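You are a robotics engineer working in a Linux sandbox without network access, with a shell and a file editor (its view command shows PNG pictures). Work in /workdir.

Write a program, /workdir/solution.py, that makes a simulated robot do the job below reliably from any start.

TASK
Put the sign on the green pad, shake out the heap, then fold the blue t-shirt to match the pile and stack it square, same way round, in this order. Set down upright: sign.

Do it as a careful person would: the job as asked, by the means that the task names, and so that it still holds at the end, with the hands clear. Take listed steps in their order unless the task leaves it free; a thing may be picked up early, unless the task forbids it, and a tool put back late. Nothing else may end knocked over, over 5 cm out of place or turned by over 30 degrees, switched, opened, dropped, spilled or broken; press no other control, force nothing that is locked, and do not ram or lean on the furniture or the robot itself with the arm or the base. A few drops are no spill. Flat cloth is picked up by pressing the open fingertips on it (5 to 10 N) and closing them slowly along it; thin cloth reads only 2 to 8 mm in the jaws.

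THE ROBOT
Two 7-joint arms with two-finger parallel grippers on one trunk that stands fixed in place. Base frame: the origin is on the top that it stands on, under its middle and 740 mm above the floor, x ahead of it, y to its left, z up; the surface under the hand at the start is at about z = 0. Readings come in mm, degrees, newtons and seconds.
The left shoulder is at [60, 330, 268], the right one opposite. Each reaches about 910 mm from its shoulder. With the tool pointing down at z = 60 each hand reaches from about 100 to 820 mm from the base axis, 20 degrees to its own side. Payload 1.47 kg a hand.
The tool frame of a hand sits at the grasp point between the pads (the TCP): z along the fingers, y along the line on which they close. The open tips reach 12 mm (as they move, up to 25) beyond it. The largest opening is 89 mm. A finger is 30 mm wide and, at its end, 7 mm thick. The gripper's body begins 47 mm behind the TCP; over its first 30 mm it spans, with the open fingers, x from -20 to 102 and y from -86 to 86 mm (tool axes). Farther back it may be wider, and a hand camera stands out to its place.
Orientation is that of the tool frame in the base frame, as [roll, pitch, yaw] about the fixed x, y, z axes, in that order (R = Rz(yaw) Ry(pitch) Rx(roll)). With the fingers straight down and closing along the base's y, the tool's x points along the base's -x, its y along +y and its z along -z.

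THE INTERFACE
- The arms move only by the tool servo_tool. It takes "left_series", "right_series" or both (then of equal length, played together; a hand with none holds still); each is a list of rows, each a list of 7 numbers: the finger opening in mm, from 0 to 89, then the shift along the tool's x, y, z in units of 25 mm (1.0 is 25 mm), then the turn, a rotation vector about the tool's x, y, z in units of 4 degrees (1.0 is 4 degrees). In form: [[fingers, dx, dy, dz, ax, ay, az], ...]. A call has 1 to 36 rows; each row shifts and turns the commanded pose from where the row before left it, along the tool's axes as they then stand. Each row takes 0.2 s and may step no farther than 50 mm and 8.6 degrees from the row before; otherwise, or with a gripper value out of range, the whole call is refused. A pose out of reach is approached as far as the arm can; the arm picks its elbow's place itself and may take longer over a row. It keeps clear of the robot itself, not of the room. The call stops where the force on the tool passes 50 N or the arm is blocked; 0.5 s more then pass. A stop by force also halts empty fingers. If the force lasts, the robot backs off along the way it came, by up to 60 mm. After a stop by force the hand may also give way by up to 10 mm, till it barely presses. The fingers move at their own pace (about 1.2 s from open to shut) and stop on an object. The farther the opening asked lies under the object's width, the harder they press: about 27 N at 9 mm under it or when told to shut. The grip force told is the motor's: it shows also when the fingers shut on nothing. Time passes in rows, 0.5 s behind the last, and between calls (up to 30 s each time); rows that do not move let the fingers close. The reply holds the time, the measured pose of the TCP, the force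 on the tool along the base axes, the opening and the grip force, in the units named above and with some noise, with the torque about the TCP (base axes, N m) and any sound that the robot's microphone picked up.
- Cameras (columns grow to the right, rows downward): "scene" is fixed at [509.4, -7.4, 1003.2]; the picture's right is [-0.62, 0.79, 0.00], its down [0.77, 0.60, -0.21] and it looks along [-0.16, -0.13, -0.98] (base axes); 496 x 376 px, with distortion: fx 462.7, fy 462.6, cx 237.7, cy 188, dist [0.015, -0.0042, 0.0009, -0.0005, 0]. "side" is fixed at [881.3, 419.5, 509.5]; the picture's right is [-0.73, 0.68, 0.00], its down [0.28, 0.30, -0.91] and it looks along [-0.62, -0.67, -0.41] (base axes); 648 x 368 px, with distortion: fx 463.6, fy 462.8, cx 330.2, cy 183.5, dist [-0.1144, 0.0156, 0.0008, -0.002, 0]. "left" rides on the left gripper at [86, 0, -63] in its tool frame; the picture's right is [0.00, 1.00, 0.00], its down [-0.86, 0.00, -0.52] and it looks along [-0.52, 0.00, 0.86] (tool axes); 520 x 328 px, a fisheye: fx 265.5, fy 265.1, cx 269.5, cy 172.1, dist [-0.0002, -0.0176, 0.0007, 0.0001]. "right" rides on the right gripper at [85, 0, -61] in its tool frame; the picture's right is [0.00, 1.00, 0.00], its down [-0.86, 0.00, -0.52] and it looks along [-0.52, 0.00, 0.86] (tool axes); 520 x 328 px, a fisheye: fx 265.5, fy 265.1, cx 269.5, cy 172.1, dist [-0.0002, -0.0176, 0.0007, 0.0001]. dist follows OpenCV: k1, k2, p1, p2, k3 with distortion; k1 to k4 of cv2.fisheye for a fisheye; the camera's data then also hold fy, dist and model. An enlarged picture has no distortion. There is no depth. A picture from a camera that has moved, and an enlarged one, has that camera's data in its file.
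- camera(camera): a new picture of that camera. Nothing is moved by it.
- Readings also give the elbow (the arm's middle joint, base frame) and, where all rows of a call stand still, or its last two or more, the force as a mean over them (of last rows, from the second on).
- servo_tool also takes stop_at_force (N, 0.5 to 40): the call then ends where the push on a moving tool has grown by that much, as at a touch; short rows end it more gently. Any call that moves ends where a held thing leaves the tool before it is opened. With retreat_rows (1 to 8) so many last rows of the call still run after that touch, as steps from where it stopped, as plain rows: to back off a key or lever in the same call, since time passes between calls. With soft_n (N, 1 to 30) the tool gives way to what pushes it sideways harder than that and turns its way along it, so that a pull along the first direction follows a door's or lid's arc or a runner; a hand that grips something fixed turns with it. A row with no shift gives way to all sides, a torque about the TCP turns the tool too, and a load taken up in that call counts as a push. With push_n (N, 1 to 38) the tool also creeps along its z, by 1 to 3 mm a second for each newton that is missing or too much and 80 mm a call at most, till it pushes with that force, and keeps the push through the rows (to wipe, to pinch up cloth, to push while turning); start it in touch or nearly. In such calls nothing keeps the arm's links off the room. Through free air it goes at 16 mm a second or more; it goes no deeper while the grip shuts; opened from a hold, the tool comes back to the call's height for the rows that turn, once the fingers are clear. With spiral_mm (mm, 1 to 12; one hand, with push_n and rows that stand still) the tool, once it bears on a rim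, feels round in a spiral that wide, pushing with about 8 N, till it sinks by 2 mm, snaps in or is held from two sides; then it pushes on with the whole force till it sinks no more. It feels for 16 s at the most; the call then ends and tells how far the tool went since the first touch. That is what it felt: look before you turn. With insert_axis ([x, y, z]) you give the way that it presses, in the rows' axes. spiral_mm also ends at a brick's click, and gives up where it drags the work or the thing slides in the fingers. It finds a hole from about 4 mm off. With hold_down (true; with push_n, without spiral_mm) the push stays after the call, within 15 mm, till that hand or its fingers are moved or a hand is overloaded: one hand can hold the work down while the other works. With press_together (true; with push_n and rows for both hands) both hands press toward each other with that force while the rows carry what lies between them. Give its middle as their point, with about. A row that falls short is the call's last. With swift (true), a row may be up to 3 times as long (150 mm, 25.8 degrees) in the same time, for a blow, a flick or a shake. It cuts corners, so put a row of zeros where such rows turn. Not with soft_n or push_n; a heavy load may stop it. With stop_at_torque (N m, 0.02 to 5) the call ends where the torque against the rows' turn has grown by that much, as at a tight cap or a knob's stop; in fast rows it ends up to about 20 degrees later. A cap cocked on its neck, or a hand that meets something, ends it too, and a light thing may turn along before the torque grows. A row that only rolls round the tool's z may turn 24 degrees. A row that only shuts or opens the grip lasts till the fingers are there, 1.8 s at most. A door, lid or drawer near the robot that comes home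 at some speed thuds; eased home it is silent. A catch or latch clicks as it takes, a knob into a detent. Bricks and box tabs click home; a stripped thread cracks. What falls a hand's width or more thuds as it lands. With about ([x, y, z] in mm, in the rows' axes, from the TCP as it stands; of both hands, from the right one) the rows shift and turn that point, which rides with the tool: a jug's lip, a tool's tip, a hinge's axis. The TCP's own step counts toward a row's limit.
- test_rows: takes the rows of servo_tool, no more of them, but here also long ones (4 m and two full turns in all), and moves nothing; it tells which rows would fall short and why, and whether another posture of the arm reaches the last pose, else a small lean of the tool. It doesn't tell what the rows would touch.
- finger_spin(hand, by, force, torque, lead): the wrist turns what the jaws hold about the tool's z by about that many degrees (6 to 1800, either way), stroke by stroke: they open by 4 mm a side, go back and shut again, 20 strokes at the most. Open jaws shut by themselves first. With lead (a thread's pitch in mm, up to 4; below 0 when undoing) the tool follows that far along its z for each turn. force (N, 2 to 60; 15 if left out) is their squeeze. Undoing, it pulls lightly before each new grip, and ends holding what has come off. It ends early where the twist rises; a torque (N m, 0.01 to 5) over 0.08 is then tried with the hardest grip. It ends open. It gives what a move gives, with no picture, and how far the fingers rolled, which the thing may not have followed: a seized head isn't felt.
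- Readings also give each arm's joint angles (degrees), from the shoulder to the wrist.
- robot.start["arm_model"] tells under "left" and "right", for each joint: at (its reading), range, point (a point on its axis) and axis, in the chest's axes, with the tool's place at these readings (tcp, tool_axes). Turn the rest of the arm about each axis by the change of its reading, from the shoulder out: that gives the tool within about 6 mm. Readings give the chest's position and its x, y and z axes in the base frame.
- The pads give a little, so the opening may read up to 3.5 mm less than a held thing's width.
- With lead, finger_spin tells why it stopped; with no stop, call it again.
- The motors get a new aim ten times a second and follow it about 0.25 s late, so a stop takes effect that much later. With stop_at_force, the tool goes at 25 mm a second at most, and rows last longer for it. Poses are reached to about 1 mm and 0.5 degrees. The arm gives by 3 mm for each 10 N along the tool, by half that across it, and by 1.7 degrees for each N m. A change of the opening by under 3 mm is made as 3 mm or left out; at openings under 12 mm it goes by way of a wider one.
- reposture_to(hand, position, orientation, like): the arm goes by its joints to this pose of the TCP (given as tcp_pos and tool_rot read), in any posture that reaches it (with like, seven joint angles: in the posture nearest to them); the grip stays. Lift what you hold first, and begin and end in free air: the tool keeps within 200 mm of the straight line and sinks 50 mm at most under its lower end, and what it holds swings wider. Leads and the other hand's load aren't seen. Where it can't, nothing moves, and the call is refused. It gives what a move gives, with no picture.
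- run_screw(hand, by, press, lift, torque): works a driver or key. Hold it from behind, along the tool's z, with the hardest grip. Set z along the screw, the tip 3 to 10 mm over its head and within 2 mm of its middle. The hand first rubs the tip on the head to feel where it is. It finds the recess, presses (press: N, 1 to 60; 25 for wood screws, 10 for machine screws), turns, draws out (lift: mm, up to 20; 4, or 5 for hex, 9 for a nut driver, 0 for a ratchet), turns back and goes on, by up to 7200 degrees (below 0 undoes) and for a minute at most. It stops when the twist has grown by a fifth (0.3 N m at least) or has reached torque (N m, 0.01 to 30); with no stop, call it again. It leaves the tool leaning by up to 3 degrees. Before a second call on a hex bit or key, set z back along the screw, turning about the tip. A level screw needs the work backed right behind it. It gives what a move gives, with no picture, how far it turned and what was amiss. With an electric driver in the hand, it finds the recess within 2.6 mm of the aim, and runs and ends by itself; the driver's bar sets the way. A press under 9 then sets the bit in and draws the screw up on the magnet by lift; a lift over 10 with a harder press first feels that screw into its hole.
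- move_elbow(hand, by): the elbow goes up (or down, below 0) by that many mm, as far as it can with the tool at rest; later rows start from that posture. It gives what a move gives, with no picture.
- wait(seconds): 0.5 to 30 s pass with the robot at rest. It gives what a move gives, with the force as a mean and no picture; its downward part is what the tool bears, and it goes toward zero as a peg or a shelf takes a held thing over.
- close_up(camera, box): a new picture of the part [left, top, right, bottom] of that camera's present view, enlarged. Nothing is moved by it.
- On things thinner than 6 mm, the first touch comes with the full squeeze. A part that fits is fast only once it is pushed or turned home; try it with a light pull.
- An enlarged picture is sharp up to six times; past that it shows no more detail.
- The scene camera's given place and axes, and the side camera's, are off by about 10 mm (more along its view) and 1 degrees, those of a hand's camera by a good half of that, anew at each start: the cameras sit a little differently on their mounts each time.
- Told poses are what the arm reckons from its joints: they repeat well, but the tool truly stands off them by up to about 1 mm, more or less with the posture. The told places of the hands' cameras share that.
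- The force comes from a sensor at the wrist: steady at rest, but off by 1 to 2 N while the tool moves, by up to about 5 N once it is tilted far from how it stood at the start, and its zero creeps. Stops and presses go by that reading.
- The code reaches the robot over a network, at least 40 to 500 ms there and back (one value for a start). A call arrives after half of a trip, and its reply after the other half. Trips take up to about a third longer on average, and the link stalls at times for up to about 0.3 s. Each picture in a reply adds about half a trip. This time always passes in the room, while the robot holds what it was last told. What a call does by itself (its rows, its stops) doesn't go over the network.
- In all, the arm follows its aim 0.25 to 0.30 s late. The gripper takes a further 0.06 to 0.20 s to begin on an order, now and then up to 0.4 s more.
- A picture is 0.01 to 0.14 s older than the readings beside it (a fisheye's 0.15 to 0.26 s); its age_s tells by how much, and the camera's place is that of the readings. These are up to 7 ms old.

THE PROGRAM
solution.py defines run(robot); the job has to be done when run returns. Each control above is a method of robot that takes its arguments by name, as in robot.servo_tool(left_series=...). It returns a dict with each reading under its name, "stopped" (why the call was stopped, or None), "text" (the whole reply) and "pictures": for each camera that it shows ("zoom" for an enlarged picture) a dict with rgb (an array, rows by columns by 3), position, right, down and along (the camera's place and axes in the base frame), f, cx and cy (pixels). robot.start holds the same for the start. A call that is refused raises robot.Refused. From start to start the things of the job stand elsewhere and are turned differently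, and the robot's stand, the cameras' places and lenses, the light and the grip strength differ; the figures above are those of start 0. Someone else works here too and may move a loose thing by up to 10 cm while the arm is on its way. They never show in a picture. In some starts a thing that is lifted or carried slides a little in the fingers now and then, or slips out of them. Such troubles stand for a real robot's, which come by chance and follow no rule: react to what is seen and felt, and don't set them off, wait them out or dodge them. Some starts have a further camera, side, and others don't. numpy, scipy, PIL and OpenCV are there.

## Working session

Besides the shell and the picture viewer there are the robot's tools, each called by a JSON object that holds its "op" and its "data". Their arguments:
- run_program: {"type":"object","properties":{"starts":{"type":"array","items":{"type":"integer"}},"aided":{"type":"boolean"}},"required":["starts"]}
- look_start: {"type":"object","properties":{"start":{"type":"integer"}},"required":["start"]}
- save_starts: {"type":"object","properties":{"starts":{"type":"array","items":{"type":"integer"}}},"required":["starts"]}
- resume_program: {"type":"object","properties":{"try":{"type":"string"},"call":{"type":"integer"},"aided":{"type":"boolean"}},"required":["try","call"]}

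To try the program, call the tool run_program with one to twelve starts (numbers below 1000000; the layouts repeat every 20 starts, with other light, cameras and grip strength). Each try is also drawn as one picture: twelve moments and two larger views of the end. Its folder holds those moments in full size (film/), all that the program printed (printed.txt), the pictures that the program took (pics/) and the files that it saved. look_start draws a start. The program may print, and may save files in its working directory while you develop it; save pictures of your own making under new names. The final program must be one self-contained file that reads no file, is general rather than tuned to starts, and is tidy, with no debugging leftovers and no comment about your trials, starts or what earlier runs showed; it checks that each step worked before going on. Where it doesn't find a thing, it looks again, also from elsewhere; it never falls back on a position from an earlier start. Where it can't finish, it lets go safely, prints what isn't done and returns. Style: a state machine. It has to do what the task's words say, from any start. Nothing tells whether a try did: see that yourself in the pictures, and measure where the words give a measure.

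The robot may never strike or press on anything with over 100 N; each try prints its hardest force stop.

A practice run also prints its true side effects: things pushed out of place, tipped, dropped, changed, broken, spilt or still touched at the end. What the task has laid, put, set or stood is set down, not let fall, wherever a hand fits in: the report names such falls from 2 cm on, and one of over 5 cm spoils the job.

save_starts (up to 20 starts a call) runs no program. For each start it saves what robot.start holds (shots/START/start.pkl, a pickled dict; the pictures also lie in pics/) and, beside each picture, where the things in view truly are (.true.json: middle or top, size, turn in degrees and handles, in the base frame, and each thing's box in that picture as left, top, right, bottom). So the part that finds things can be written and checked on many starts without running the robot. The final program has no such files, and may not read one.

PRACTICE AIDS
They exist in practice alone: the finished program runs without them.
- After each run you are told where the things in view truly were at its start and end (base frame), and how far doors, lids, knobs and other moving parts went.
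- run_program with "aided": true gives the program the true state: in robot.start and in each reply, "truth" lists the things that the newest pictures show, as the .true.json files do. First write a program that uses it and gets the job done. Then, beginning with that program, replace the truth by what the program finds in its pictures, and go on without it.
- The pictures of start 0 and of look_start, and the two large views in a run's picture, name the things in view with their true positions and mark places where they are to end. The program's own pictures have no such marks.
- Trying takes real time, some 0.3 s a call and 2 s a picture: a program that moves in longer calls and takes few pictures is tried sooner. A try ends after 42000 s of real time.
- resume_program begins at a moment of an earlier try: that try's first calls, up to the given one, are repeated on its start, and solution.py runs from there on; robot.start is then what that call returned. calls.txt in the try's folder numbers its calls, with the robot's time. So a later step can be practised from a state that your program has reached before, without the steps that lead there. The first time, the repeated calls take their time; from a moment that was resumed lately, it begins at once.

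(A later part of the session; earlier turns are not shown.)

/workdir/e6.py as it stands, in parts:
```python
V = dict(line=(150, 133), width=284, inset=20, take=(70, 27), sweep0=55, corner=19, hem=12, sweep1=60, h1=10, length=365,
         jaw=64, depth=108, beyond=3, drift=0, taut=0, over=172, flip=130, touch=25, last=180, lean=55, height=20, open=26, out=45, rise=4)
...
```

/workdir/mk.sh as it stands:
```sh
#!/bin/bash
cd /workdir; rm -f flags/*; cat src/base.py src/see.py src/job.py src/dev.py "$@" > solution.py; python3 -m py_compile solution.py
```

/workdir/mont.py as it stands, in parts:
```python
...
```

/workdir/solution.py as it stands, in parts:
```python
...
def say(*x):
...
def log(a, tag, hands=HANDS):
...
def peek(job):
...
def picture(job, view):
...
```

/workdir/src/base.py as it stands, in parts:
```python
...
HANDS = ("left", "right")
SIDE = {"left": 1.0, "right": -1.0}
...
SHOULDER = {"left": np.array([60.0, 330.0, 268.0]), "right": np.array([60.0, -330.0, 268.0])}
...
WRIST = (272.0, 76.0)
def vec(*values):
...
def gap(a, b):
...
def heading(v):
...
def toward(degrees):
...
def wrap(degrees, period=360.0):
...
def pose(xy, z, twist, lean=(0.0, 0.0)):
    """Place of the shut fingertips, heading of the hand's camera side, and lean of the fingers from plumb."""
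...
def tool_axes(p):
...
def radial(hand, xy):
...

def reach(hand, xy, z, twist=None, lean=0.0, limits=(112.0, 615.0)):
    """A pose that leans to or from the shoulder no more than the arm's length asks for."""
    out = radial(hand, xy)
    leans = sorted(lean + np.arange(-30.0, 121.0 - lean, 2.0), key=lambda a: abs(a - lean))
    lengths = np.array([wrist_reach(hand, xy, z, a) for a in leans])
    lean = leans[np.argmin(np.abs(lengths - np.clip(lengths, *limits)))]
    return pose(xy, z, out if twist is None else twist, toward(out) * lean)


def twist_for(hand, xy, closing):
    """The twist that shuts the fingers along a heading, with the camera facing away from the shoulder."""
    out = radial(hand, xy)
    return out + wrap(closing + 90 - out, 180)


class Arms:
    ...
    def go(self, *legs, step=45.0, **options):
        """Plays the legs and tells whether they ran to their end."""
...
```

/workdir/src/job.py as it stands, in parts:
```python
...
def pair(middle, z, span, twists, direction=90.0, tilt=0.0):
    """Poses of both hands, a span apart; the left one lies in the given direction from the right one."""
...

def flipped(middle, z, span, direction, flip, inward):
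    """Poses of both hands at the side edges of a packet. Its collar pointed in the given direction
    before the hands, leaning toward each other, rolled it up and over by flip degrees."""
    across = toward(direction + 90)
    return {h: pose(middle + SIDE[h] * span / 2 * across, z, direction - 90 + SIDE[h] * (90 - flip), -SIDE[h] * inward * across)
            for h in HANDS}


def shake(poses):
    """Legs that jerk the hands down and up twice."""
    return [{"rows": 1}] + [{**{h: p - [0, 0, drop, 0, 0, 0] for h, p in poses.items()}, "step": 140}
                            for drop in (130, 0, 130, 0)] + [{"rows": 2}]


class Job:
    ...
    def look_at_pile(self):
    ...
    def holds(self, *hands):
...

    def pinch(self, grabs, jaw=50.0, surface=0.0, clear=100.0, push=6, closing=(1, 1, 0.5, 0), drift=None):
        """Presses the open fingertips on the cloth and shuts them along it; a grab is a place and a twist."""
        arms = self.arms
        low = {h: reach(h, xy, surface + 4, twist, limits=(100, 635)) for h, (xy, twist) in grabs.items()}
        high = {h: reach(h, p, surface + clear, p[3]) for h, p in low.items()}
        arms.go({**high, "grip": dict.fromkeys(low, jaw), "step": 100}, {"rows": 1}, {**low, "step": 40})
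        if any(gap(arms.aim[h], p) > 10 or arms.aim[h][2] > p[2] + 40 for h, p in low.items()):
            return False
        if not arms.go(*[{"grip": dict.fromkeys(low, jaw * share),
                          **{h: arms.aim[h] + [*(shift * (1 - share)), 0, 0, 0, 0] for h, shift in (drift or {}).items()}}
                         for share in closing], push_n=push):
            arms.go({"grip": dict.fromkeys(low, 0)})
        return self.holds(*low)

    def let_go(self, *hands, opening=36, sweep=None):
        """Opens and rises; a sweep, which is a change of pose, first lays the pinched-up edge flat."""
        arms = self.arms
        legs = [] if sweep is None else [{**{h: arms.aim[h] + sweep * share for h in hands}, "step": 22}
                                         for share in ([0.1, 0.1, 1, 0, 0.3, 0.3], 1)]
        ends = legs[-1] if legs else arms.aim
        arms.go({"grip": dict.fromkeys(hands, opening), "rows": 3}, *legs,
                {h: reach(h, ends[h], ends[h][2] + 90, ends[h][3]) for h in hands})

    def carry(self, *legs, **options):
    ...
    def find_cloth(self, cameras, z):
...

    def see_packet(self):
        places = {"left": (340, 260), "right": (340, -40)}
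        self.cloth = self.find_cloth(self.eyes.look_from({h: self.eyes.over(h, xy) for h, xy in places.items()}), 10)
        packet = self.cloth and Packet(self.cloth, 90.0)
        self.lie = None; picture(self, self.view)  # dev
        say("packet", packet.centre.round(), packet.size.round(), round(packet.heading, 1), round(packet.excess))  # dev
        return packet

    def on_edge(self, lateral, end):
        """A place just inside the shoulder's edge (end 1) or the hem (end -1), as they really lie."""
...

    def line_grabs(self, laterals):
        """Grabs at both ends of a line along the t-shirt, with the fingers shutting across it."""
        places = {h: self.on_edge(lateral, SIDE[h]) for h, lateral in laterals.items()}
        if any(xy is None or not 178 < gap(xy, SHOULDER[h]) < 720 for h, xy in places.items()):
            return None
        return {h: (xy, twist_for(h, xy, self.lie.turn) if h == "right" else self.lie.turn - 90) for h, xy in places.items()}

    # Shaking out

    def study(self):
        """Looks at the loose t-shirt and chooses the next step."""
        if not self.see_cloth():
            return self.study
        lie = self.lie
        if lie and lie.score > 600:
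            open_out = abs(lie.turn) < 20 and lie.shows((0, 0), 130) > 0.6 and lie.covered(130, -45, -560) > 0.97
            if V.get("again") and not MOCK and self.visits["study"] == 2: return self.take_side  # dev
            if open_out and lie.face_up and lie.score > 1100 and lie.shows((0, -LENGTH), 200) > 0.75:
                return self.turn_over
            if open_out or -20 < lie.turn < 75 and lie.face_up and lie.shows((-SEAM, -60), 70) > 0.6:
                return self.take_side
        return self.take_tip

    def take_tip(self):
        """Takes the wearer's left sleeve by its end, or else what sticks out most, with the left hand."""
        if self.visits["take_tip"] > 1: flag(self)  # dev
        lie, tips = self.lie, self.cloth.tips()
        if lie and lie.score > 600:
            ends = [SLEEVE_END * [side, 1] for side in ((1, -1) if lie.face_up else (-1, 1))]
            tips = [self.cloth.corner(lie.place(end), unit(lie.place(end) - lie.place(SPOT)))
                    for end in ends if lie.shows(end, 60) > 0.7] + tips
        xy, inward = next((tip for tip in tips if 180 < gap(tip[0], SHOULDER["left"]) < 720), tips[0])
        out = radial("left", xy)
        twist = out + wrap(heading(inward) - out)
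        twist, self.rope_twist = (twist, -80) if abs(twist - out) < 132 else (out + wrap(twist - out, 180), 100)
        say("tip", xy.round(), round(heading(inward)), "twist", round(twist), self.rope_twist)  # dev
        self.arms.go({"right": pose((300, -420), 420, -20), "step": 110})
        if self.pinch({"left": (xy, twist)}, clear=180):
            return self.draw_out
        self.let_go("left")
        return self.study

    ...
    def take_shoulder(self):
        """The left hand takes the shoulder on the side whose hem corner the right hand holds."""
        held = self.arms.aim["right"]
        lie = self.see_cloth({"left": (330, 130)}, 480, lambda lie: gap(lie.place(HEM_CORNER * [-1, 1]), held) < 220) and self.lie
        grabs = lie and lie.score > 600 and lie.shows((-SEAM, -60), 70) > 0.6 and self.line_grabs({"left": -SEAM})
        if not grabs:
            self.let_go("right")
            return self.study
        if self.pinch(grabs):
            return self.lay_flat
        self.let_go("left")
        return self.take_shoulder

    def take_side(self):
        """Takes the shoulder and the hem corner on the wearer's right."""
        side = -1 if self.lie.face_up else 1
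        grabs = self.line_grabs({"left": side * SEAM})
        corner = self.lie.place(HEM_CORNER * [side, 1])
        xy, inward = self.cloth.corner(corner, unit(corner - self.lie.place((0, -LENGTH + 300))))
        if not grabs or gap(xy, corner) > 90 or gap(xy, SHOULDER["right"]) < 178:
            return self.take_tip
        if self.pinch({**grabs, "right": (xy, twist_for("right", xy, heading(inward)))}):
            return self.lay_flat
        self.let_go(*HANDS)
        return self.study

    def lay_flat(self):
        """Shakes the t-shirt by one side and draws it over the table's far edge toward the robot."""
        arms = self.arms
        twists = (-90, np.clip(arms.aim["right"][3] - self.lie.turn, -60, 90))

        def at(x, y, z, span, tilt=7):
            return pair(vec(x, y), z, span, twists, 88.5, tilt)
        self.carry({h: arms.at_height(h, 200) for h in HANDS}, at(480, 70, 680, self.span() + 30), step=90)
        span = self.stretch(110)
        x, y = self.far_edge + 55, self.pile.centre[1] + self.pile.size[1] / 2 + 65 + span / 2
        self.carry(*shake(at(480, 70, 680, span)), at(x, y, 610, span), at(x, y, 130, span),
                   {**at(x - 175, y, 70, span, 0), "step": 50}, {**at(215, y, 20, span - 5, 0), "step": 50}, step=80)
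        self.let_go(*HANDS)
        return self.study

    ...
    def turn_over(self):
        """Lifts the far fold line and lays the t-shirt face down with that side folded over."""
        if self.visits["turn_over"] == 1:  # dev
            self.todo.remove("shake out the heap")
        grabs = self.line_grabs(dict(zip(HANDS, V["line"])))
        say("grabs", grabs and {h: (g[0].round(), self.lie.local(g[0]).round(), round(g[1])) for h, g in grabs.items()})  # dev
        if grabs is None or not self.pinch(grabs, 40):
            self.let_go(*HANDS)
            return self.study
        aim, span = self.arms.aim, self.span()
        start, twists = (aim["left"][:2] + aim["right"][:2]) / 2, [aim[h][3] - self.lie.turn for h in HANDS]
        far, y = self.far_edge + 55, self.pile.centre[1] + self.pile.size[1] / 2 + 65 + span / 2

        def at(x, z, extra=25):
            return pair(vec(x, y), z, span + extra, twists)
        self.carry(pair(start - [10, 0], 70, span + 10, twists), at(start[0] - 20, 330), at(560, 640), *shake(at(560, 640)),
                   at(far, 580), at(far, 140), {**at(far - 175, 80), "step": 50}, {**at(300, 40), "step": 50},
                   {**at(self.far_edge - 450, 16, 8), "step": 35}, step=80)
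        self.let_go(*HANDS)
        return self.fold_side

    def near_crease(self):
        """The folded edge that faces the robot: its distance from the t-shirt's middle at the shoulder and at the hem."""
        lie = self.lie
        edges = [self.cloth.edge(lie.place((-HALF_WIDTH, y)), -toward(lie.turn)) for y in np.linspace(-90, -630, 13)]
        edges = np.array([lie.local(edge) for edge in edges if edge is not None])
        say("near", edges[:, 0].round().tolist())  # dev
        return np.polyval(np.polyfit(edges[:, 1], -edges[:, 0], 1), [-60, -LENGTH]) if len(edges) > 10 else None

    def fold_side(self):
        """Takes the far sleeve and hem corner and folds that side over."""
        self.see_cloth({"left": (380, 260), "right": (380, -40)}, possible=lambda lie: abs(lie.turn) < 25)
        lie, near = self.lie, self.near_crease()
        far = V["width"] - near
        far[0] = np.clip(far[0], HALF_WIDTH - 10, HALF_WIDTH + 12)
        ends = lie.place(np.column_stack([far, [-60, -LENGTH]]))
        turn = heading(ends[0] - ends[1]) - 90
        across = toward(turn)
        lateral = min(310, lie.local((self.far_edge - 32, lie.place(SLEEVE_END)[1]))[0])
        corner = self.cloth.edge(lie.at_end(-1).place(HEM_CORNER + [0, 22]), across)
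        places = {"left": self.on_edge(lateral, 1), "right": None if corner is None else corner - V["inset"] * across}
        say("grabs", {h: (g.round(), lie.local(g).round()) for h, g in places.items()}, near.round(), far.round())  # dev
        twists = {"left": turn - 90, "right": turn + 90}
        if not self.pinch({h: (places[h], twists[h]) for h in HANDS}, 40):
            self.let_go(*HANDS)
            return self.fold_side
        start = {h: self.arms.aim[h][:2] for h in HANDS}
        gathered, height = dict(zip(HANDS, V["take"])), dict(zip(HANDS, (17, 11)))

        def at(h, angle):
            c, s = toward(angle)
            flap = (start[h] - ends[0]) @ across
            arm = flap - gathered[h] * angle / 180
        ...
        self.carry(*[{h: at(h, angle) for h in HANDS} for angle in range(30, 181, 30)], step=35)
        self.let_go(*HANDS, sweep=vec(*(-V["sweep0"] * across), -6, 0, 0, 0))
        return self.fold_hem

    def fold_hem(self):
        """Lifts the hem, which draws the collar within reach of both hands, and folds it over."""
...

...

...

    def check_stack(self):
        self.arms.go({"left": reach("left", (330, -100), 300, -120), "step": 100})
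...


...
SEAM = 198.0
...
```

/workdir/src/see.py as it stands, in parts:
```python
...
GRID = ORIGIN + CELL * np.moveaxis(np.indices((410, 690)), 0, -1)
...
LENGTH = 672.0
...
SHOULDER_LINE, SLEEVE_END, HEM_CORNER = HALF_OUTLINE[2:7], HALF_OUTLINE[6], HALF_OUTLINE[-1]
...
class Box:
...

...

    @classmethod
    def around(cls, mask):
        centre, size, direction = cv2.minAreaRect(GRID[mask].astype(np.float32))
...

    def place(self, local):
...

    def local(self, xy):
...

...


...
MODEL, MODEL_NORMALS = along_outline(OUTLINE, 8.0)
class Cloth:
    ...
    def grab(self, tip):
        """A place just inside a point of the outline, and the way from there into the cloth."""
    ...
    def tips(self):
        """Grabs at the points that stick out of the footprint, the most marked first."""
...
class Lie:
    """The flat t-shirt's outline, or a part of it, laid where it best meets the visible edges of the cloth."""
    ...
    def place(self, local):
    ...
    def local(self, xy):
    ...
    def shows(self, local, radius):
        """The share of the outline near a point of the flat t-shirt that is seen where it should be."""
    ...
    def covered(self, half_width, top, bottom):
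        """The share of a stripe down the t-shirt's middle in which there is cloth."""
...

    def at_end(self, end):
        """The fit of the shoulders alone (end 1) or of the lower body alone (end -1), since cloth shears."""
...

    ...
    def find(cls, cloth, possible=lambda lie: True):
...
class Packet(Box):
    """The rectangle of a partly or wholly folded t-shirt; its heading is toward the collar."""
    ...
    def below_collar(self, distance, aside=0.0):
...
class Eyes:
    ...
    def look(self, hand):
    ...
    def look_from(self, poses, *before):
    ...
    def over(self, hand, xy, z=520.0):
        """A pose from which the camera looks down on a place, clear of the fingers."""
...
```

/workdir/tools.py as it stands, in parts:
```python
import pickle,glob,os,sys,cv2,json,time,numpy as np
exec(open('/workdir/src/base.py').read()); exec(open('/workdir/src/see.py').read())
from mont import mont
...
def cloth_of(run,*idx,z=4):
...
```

View /workdir/v/a.jpg

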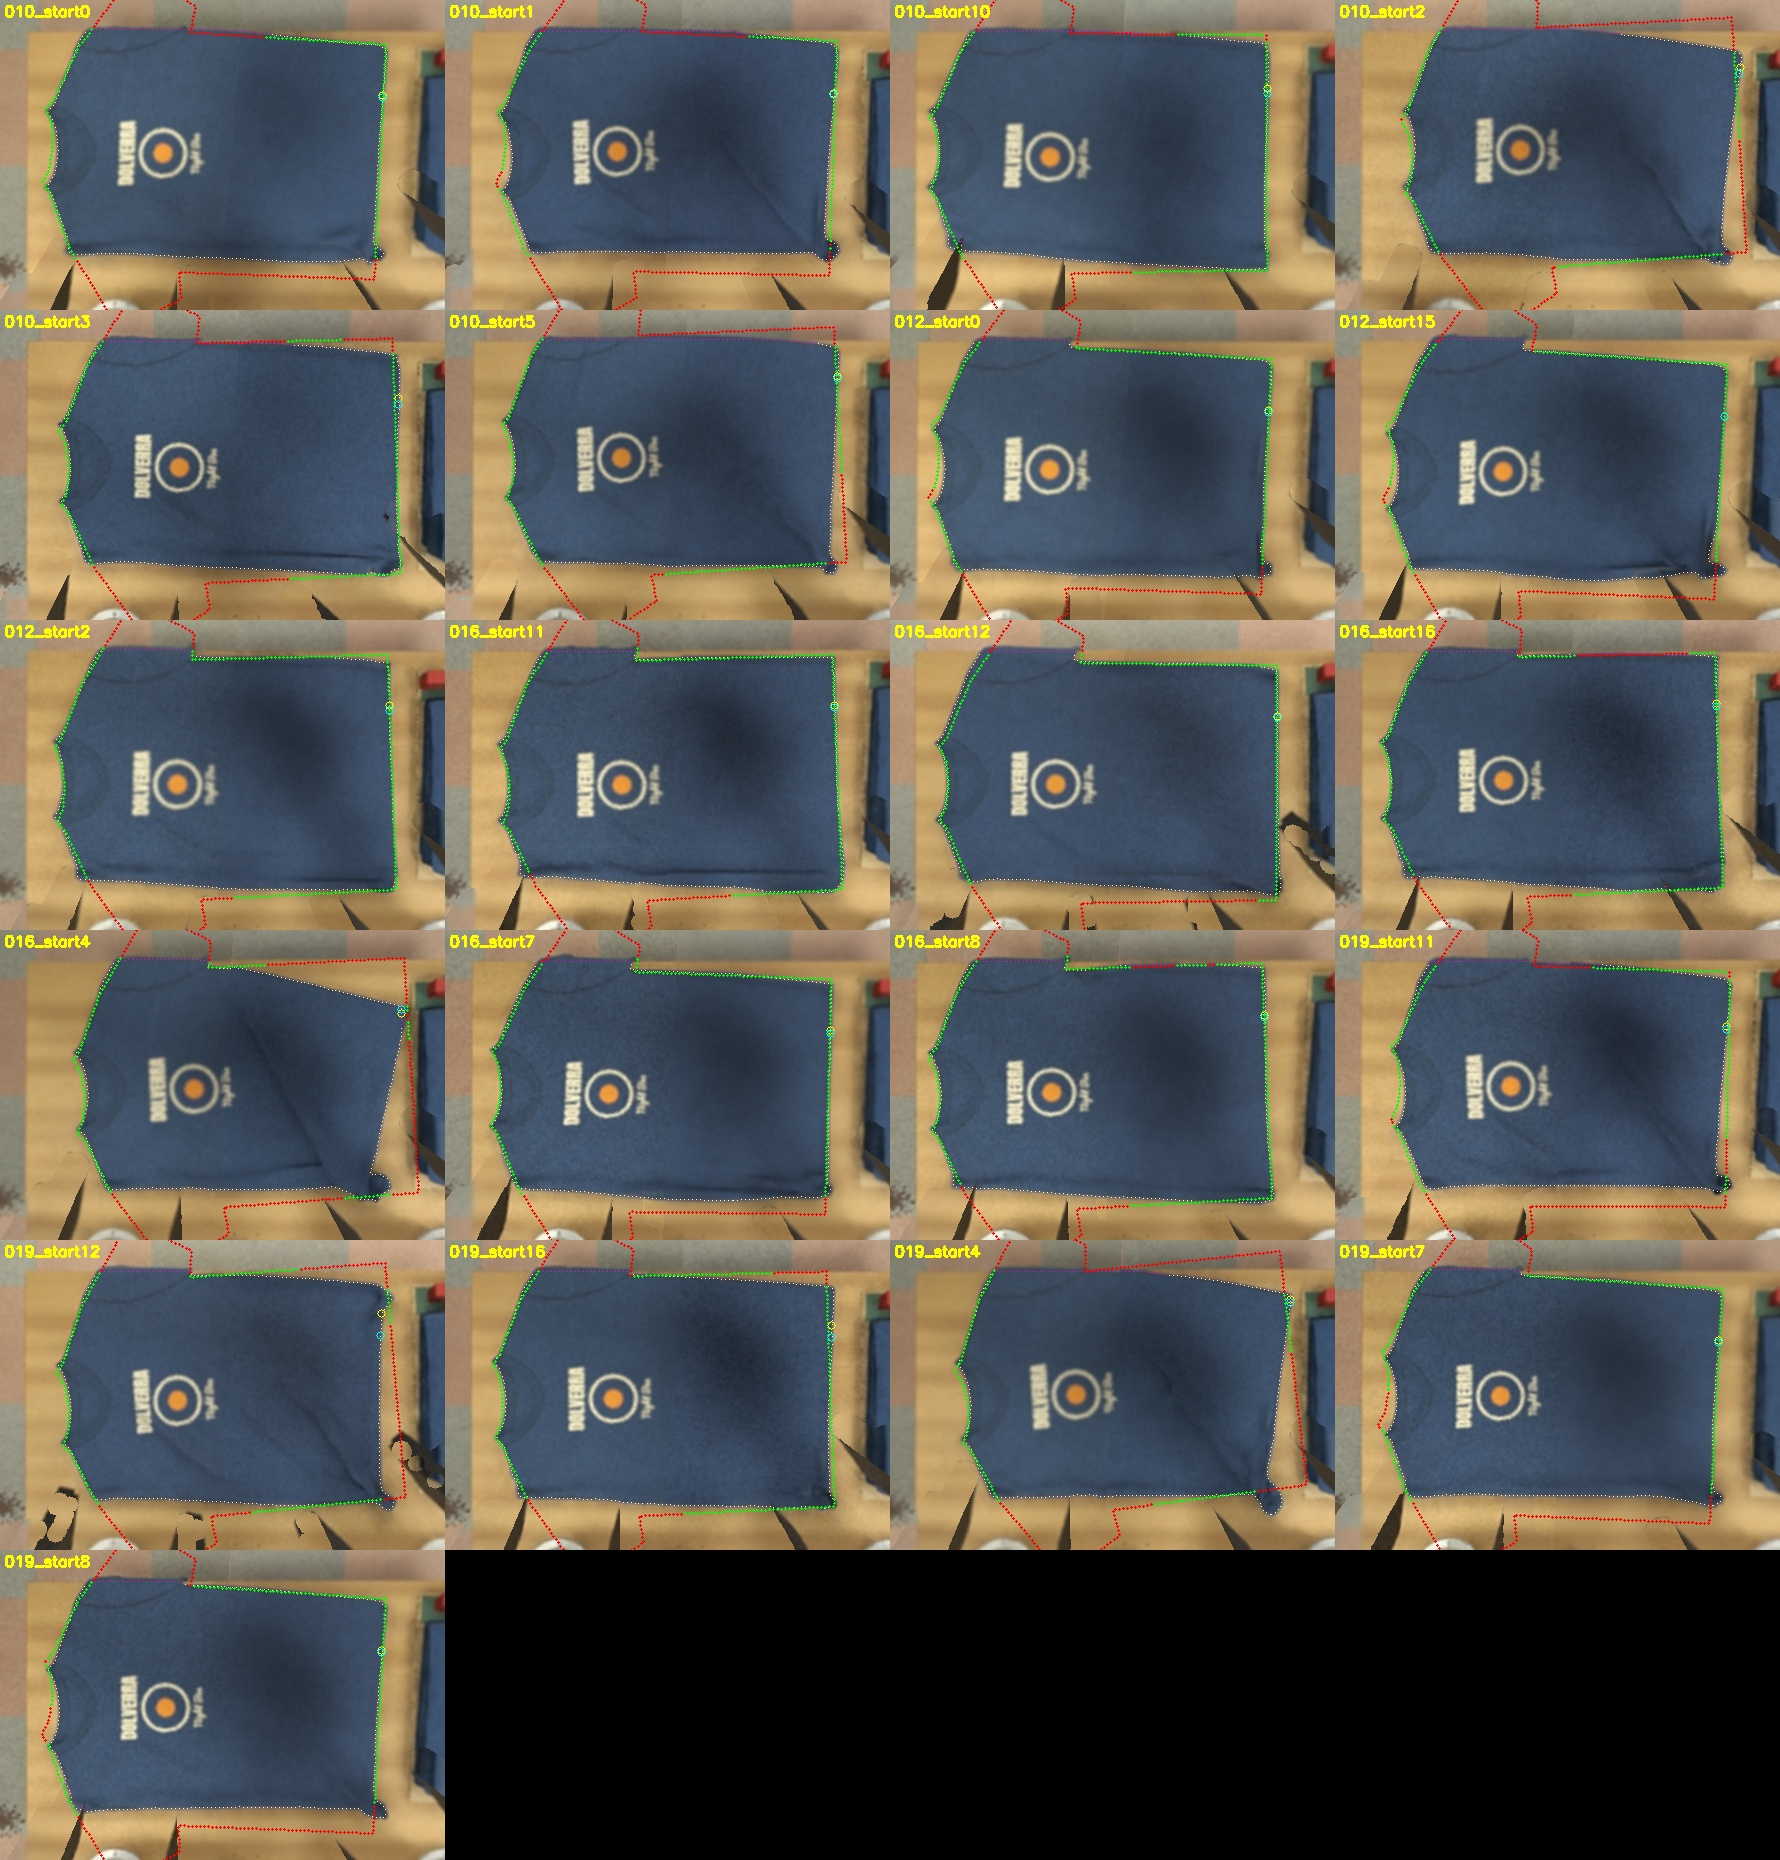

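```bash
cd /workdir; cp src/job.py v/job_019.py; python3 - <<'E'
import re
s=open('src/job.py').read()
def sub(a,b,new):
    global s
    i=s.index(a); j=s.index(b,i); s=s[:i]+new+s[j:]
def rep(a,b):
    global s
    assert s.count(a)==1,(a,s.count(a)); s=s.replace(a,b)
sub('def flipped(','def shake(','')
sub('    def pinch(','    def let_go(','''    def pinch(self, grabs, jaw=50.0, surface=0.0, clear=100.0, push=6, closing=(1, 1, 0.5, 0)):
        """Presses the open fingertips on the cloth and shuts them along it; a grab is a place and a twist."""
        arms = self.arms
        low = {h: reach(h, xy, surface + 4, twist, limits=(100, 635)) for h, (xy, twist) in grabs.items()}
        high = {h: reach(h, p, surface + clear, p[3]) for h, p in low.items()}
        arms.go({**high, "grip": dict.fromkeys(low, jaw), "step": 100}, {"rows": 1}, {**low, "step": 40})
        if any(gap(arms.aim[h], p) > 10 or arms.aim[h][2] > p[2] + 40 for h, p in low.items()):
            return False
        if not arms.go(*[{"grip": dict.fromkeys(low, jaw * share)} for share in closing], push_n=push):
            arms.go({"grip": dict.fromkeys(low, 0)})
        return self.holds(*low)

''')
sub('    def see_packet(','    # Shaking out','''    def see_packet(self, direction=90.0):
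        places = {"left": (340, 260), "right": (340, -40)}
        self.cloth = self.find_cloth(self.eyes.look_from({h: self.eyes.over(h, xy) for h, xy in places.items()}), 10)
        packet = self.cloth and Packet(self.cloth, direction)
        self.lie = None; picture(self, self.view)  # dev
        say("packet", packet.centre.round(), packet.size.round(), round(packet.heading, 1), round(packet.excess))  # dev
        return packet

    def on_shoulder(self, lateral):
        """A place just inside the shoulder's edge as it really lies, that far from the t-shirt's middle."""
        lie = self.lie.at_shoulders()
        up = toward(lie.turn + 90)
        edge = self.cloth.edge(lie.place((lateral, np.interp(abs(lateral), *SHOULDER_LINE.T))), up, 70)
        return None if edge is None else edge - 24 * up

    def hem_corner(self, side):
        points = GRID[self.cloth.mask]
        return points[np.argmax(points @ toward(self.lie.turn - 90 + 45 * side))]

    def on_hem(self, side, distance):
        """A place just inside the hem, that far from one of its corners."""
        up = toward(self.lie.turn + 90)
        edge = self.cloth.edge(self.hem_corner(side) - side * distance * toward(self.lie.turn), -up, 70)
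        return None if edge is None else edge + 18 * up

    def line_grabs(self, **places):
        """Grabs at the ends of a line along the t-shirt, with the fingers shutting across it."""
        if not all(within_reach(h, xy) for h, xy in places.items()):
            return None
        return {h: (xy, twist_for(h, xy, self.lie.turn) if h == "right" else self.lie.turn - 90) for h, xy in places.items()}

''')
rep('def shake(poses):','''def within_reach(hand, xy):
    return xy is not None and 178 < gap(xy, SHOULDER[hand]) < 720


def shake(poses):''')
sub('            open_out = abs','        return self.take_tip\n\n    def take_tip','''            if abs(lie.turn) < 20 and lie.shows((0, 0), 130) > 0.6 and lie.covered(130, -45, -560) > 0.97:
                return self.turn_over if lie.face_up else self.take_side
            if -20 < lie.turn < 75 and lie.shows((-SEAM, -60), 70) > 0.6:
                return self.take_side
''')
rep('''if 180 < gap(tip[0], SHOULDER["left"]) < 720), tips[0])''','''if within_reach("left", tip[0])), tips[0])''')
rep('''self.line_grabs({"left": -SEAM})''','''self.line_grabs(left=self.on_shoulder(-SEAM))''')
sub('    def take_side(','    def lay_flat(','''    def take_side(self):
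        """Takes a shoulder and the hem corner below it. The near pair keeps the same face up, the far pair turns it."""
        lie = self.lie
        for side in (1, -1) if lie.turn < 20 and not lie.face_up else (-1, 1):
            grabs = self.line_grabs(left=self.on_shoulder(side * SEAM))
            corner = self.hem_corner(side)
            xy, inward = self.cloth.grab(corner)
            if grabs and within_reach("right", xy) and gap(corner, lie.place(HEM_CORNER * [side, 1])) < 140:
                if self.pinch({**grabs, "right": (xy, twist_for("right", xy, heading(inward)))}):
                    return self.lay_flat
                self.let_go(*HANDS)
                return self.study
        return self.take_tip

''')
rep('''        grabs = self.line_grabs(dict(zip(HANDS, V["line"])))
''','''        grabs = self.line_grabs(left=self.on_shoulder(V["line"][0]), right=self.on_hem(1, V["line"][1]))
''')
rep('''        if grabs is None or not self.pinch(grabs, 40):
''','''        if grabs is None:
            return self.take_side
        if not self.pinch(grabs, 40):
''')
rep('''-toward(lie.turn)) for y in np.linspace(-90, -630, 13)]''','''-toward(lie.turn), 100) for y in np.linspace(-90, -630, 13)]''')
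rep('''        corner = self.cloth.edge(lie.at_end(-1).place(HEM_CORNER + [0, 22]), across)
        places = {"left": self.on_edge(lateral, 1), "right"''','''        corner = self.cloth.edge(self.hem_corner(1) + 20 * toward(turn + 90), across)
        places = {"left": self.on_shoulder(lateral), "right"''')
rep('''dict(zip(HANDS, (17, 11)))''','''dict(zip(HANDS, V["h0"]))''')
rep('''        return self.fold_hem

    def fold_hem(self):''','''        return self.pull_strip

    def fold_hem(self):''')
sub('    def fold_hem(','    def check_stack(','''    def corner_grabs(self, strip, below, end, far_hand, inside):
        """Places at both corners of one end of the strip (end 1 is that of the collar), a little inside its edge."""
        along, places = end * toward(strip.heading), {}
        for h in HANDS:
            outward = toward(strip.heading - 90) * (1 if h == far_hand else -1)
            side = self.cloth.edge(strip.below_collar(below) + 130 * outward, outward)
            edge = None if side is None else self.cloth.edge(side - V["corner"] * outward + 35 * along, along)
            if edge is None:
                return None
            places[h] = edge - inside * along
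        say("corners", [strip.local(p).round().tolist() for p in places.values()])  # dev
        return places

    def between_hands(self):
        return (self.arms.aim["left"][:2] + self.arms.aim["right"][:2]) / 2

    def pull_strip(self):
        """Draws the hem onto the pile, which brings the shoulders within reach of both hands."""
        strip = self.see_packet()
        up, twists = toward(strip.heading), [strip.heading - 90 + twist for twist in (-10, 0)]
        places = self.corner_grabs(strip, strip.size[0] - 35, -1, "left", 12)
        if not self.pinch({h: (places[h], twist) for h, twist in zip(HANDS, twists)}, 40, 4):
            self.let_go(*HANDS)
            return self.pull_strip
        start, span, top = self.between_hands(), self.span(), self.pile_top + 9
        pull = strip.below_collar(0)[1] - V["collar"]

        def at(share, z):
            return pair(start + share * vec(V["skew"], -pull), z, span + 4, twists, strip.heading - 90)
        self.carry(at(0, 60), at(0.15, top + 60), at(0.8, top + 60), at(0.9, top + V["h1"]), step=35)
        peek(self)  # dev
        self.let_go(*HANDS, sweep=vec(*(-V["sweep1"] * up), 0, 0, 0, 0))
        return self.fold_collar

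    def fold_collar(self):
        """Lifts the shoulders, which draws the hem back off the pile, and folds the collar half over the hem half."""
        strip, jaw = self.see_packet(), V["jaw2"]
        up, twists = toward(strip.heading), [strip.heading - 90 + twist for twist in (0, 10)]
        places = self.corner_grabs(strip, 70, 1, "right", jaw / 2 - 4)
        if not self.pinch({h: (places[h], twist) for h, twist in zip(HANDS, twists)}, jaw, 4, push=7,
                          closing=(1, 1, 1, 0.66, 0.33, 0)):
            self.let_go(*HANDS, opening=jaw)
            return self.fold_collar
        start, span = self.between_hands(), self.span()
        held = strip.size[0] / 2 - strip.local(start)[0] + jaw / 2
        flap = V["length"] - held - V["allow"]
        farthest = (V["lift"][0] - start[1]) / up[1]

        def at(along, z):
            return pair(start + along * up, z, span + 4, twists, strip.heading + 90)
        self.carry(at(10, 80), at(farthest, V["lift"][1]), {"rows": 1}, step=40)
        peek(self)  # dev
        self.carry(at(farthest - 35, flap + 45), {"rows": 2})
        cloth = self.find_cloth([self.eyes.look(h) for h in HANDS], 6)
        hem = [cloth.edge(start + (farthest - 365) * up + aside * toward(strip.heading + 90), -up, 110) for aside in range(-90, 91, 30)]
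        self.cloth = cloth; picture(self, self.view); say("held", round(held), "hem", [None if p is None else p.round().tolist() for p in hem])  # dev
        hem = np.median([(p - start) @ up for p in hem if p is not None] or [farthest - 365])
        crease = hem + LENGTH - 11 - V["length"]
        peek(self)  # dev
        path = [at(crease - flap * c, V["h2"] + flap * s) for c, s in ((-0.1, 0.95), (0.35, 0.72), (0.72, 0.38), (0.93, 0.12), (1, 0))]
        self.carry(*path[:2], step=V["pace"])  # dev
        peek(self)  # dev
        self.carry(*path[2:], step=V["pace"])
        peek(self)  # dev
        self.let_go(*HANDS, opening=V["open2"], sweep=vec(*(-V["sweep2"] * up), V["h3"] - V["h2"], 0, *(-V["lean2"] * up)))
        return self.stack

    def stack(self):
        """Takes the packet by both side edges, turns it and lays it on the pile, the fold first."""
        arms, packet = self.arms, self.see_packet(-90.0)
        peek(self)  # dev
        self.look_at_pile()
        jaw, depth, up = V["jaw"], V["depth"], toward(packet.heading)
        outward = {h: SIDE[h] * toward(packet.heading - 90) for h in HANDS}
        edges = {h: self.cloth.edge(packet.below_collar(depth) + packet.size[1] / 2 * outward[h], outward[h]) for h in HANDS}
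        say("edges", [packet.local(e).round().tolist() for e in edges.values()])  # dev
        twists = [packet.heading + twist for twist in V["twists"]]
        if not self.pinch({h: (edges[h] - (jaw / 2 - 3) * outward[h], twist) for h, twist in zip(HANDS, twists)},
                          jaw, 6, push=8, closing=(1, 1, 1, 0.66, 0.66, 0.33, 0.33, 0)):
            self.let_go(*HANDS, opening=jaw)
            return self.stack
        pile, top, start, span = self.pile, self.pile_top + 9, self.between_hands(), self.span() + V["taut"]
        turn, hanging = wrap(pile.heading + 180 - packet.heading), packet.size[0] - depth
        aside = packet.local(start)[1]

        def at(middle, z, share, inward=0.0, pitch=0.0):
            direction = packet.heading - 90 + share * turn
            return {h: leaning(h, middle + SIDE[h] * span / 2 * toward(direction), z, twist + share * turn,
                               pitch * toward(direction + 90) - SIDE[h] * inward * toward(direction))
                    for h, twist in zip(HANDS, twists)}

        def over_pile(along, z, inward, pitch=0.0):
            return at(pile.place((along, -aside)), top + z, 1, inward, pitch)
        self.carry(at(start, 70, 0), at(start - 90 * up, top + hanging + 60, 0, 10), {"rows": 1}, step=40)
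        peek(self)  # dev
        far = packet.size[0] / 2
        self.carry(at(pile.place((0, 190)), top + hanging + 70, 0.6, 20), over_pile(far - 70, hanging + 60, V["in1"]),
                   {**over_pile(far - V["touch"], hanging + 25, V["in1"]), "step": 20}, {"rows": 2})
        peek(self)  # dev
        end = far - hanging
        self.carry(over_pile(far - V["touch"], hanging - 20, V["in1"]), over_pile(end + 70, 85, V["lean"], V["pitch"]),
                   {**over_pile(end - V["pull"], 45, V["lean"], V["pitch"]), "step": 22}, step=35)
        peek(self)  # dev
        self.carry(over_pile(end, V["height"], V["lean"], V["pitch"] / 2), step=12)
        peek(self)  # dev
        out = {h: vec(*(SIDE[h] * V["out"] * toward(pile.heading + 90)), V["rise"], 0, 0, 0) for h in HANDS}
        arms.go({"grip": dict.fromkeys(HANDS, V["open"]), "rows": 3}, {**{h: arms.aim[h] + out[h] for h in HANDS}, "step": 12},
                {h: arms.aim[h] + out[h] * 1.3 + [0, 0, 80, 0, 0, 0] for h in HANDS})
        return self.check_stack

''')
open('src/job.py','w').write(s)
s=open('src/see.py').read()
sub('    def at_end(','    @classmethod\n    def find','''    def at_shoulders(self):
        """The fit of the shoulders alone, since cloth shears."""
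        return Lie(self.cloth, self.origin, self.turn, MODEL[:, 1] > -110, 0.5)

''')
open('src/see.py','w').write(s)
s=open('src/base.py').read()
rep('limits=(112.0, 615.0)','limits=(112.0, 615.0)')
rep('def twist_for(','''def leaning(hand, xy, z, twist, lean):
    """A pose with a given lean, and as much more away from the shoulder as the arm's length asks for."""
    for more in range(0, 60, 2):
        p = pose(xy, z, twist, lean + more * toward(radial(hand, xy)))
        fingers = tool_axes(p)[:, 2]
        wrist = p[:3] - WRIST[0] * fingers - SHOULDER[hand]
        if math.hypot(wrist @ fingers, np.linalg.norm(np.cross(wrist, fingers)) - WRIST[1]) < 615:
            break
    return p


def twist_for(''')
open('src/base.py','w').write(s)
E
cat > t7.py <<'E'
from tools import *
import re
for run in sorted(glob.glob('runs/01[69]_start*')):
    run=run[5:]; txt=open(f'runs/{run}/log.txt').read()
    m=re.search(r'== lay_flat 1.*?== study.*?#(\d+) cloth area',txt,re.S)
    n=int(m.group(1)); cs,view,cloth=cloth_of(run,n-1,n); lie=Lie.find(cloth)
    pts=GRID[cloth.mask]; c=pts[np.argmax(pts@toward(lie.turn-45))]
    g=re.search(r"grabs \{'left.*?'right': \(array\(\[ *([-\d.]+), *([-\d.]+)",txt); nr=re.search(r'near (\[.*?\])',txt)
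    print(run,c, g and round(gap(c,(float(g.group(1)),float(g.group(2))-18))), nr and [int(x) for x in eval(nr.group(1))])
E
python3 t7.py; grep -h "^grabs.*\] \[" runs/01[69]_start*/log.txt | cut -c1-200
```

```text
016_start11 [ 644. -216.] 82 [-142, -139, -139, -137, -140, -138, -140, -145, -147, -151, -156, -162, -166]
016_start12 [ 618. -212.] 76 [-138, -138, -138, -140, -140, -142, -146, -148, -151, -154, -156, -160, -162]
016_start16 [ 646. -202.] 81 [-139, -136, -136, -135, -134, -138, -141, -142, -145, -149, -156, -157, -159]
016_start4 [ 566. -242.] 0 [-151, -157, -160, -162, -166, -170, -176, -183, -191, -199]
016_start7 [ 608. -212.] 75 [-143, -138, -136, -135, -137, -138, -140, -139, -143, -144, -148, -153, -158]
016_start8 [ 642. -186.] 80 [-140, -133, -133, -133, -135, -135, -139, -142, -145, -149, -153, -159, -161]
019_start11 [ 608. -232.] None None
019_start12 [ 622. -206.] None None
019_start16 [ 622. -216.] 75 [-146, -143, -140, -142, -143, -144, -145, -146, -149, -150, -154, -157, -158]
019_start4 [ 608. -240.] None None
019_start7 [ 610. -210.] 90 [-158, -151, -145, -144, -144, -145, -143, -142, -142, -141, -142, -142, -145]
019_start8 [ 606. -210.] None None
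grabs {'left': (array([628., 329.]), array([ 293., -132.])), 'right': (array([ 575., -205.]), array([ 212., -662.]))} [132. 161.] [152. 123.]
grabs {'left': (array([633., 333.]), array([ 298., -134.])), 'right': (array([ 583., -198.]), array([ 224., -663.]))} [133. 162.] [151. 122.]
grabs {'left': (array([632., 317.]), array([ 292., -128.])), 'right': (array([ 571., -212.]), array([ 216., -655.]))} [130. 158.] [154. 126.]
grabs {'left': (array([631., 320.]), array([ 295., -134.])), 'right': (array([ 576., -209.]), array([ 223., -660.]))} [133. 152.] [151. 132.]
grabs {'left': (array([628., 326.]), array([ 294., -136.])), 'right': (array([ 572., -196.]), array([ 215., -655.]))} [128. 159.] [155. 125.]
grabs {'left': (array([632., 318.]), array([ 294., -127.])), 'right': (array([ 564., -214.]), array([ 212., -657.]))} [139. 156.] [145. 128.]
grabs {'left': (array([632., 311.]), array([ 280., -116.])), 'right': (array([ 546., -231.]), array([ 211., -661.]))} [150. 139.] [134. 145.]
```

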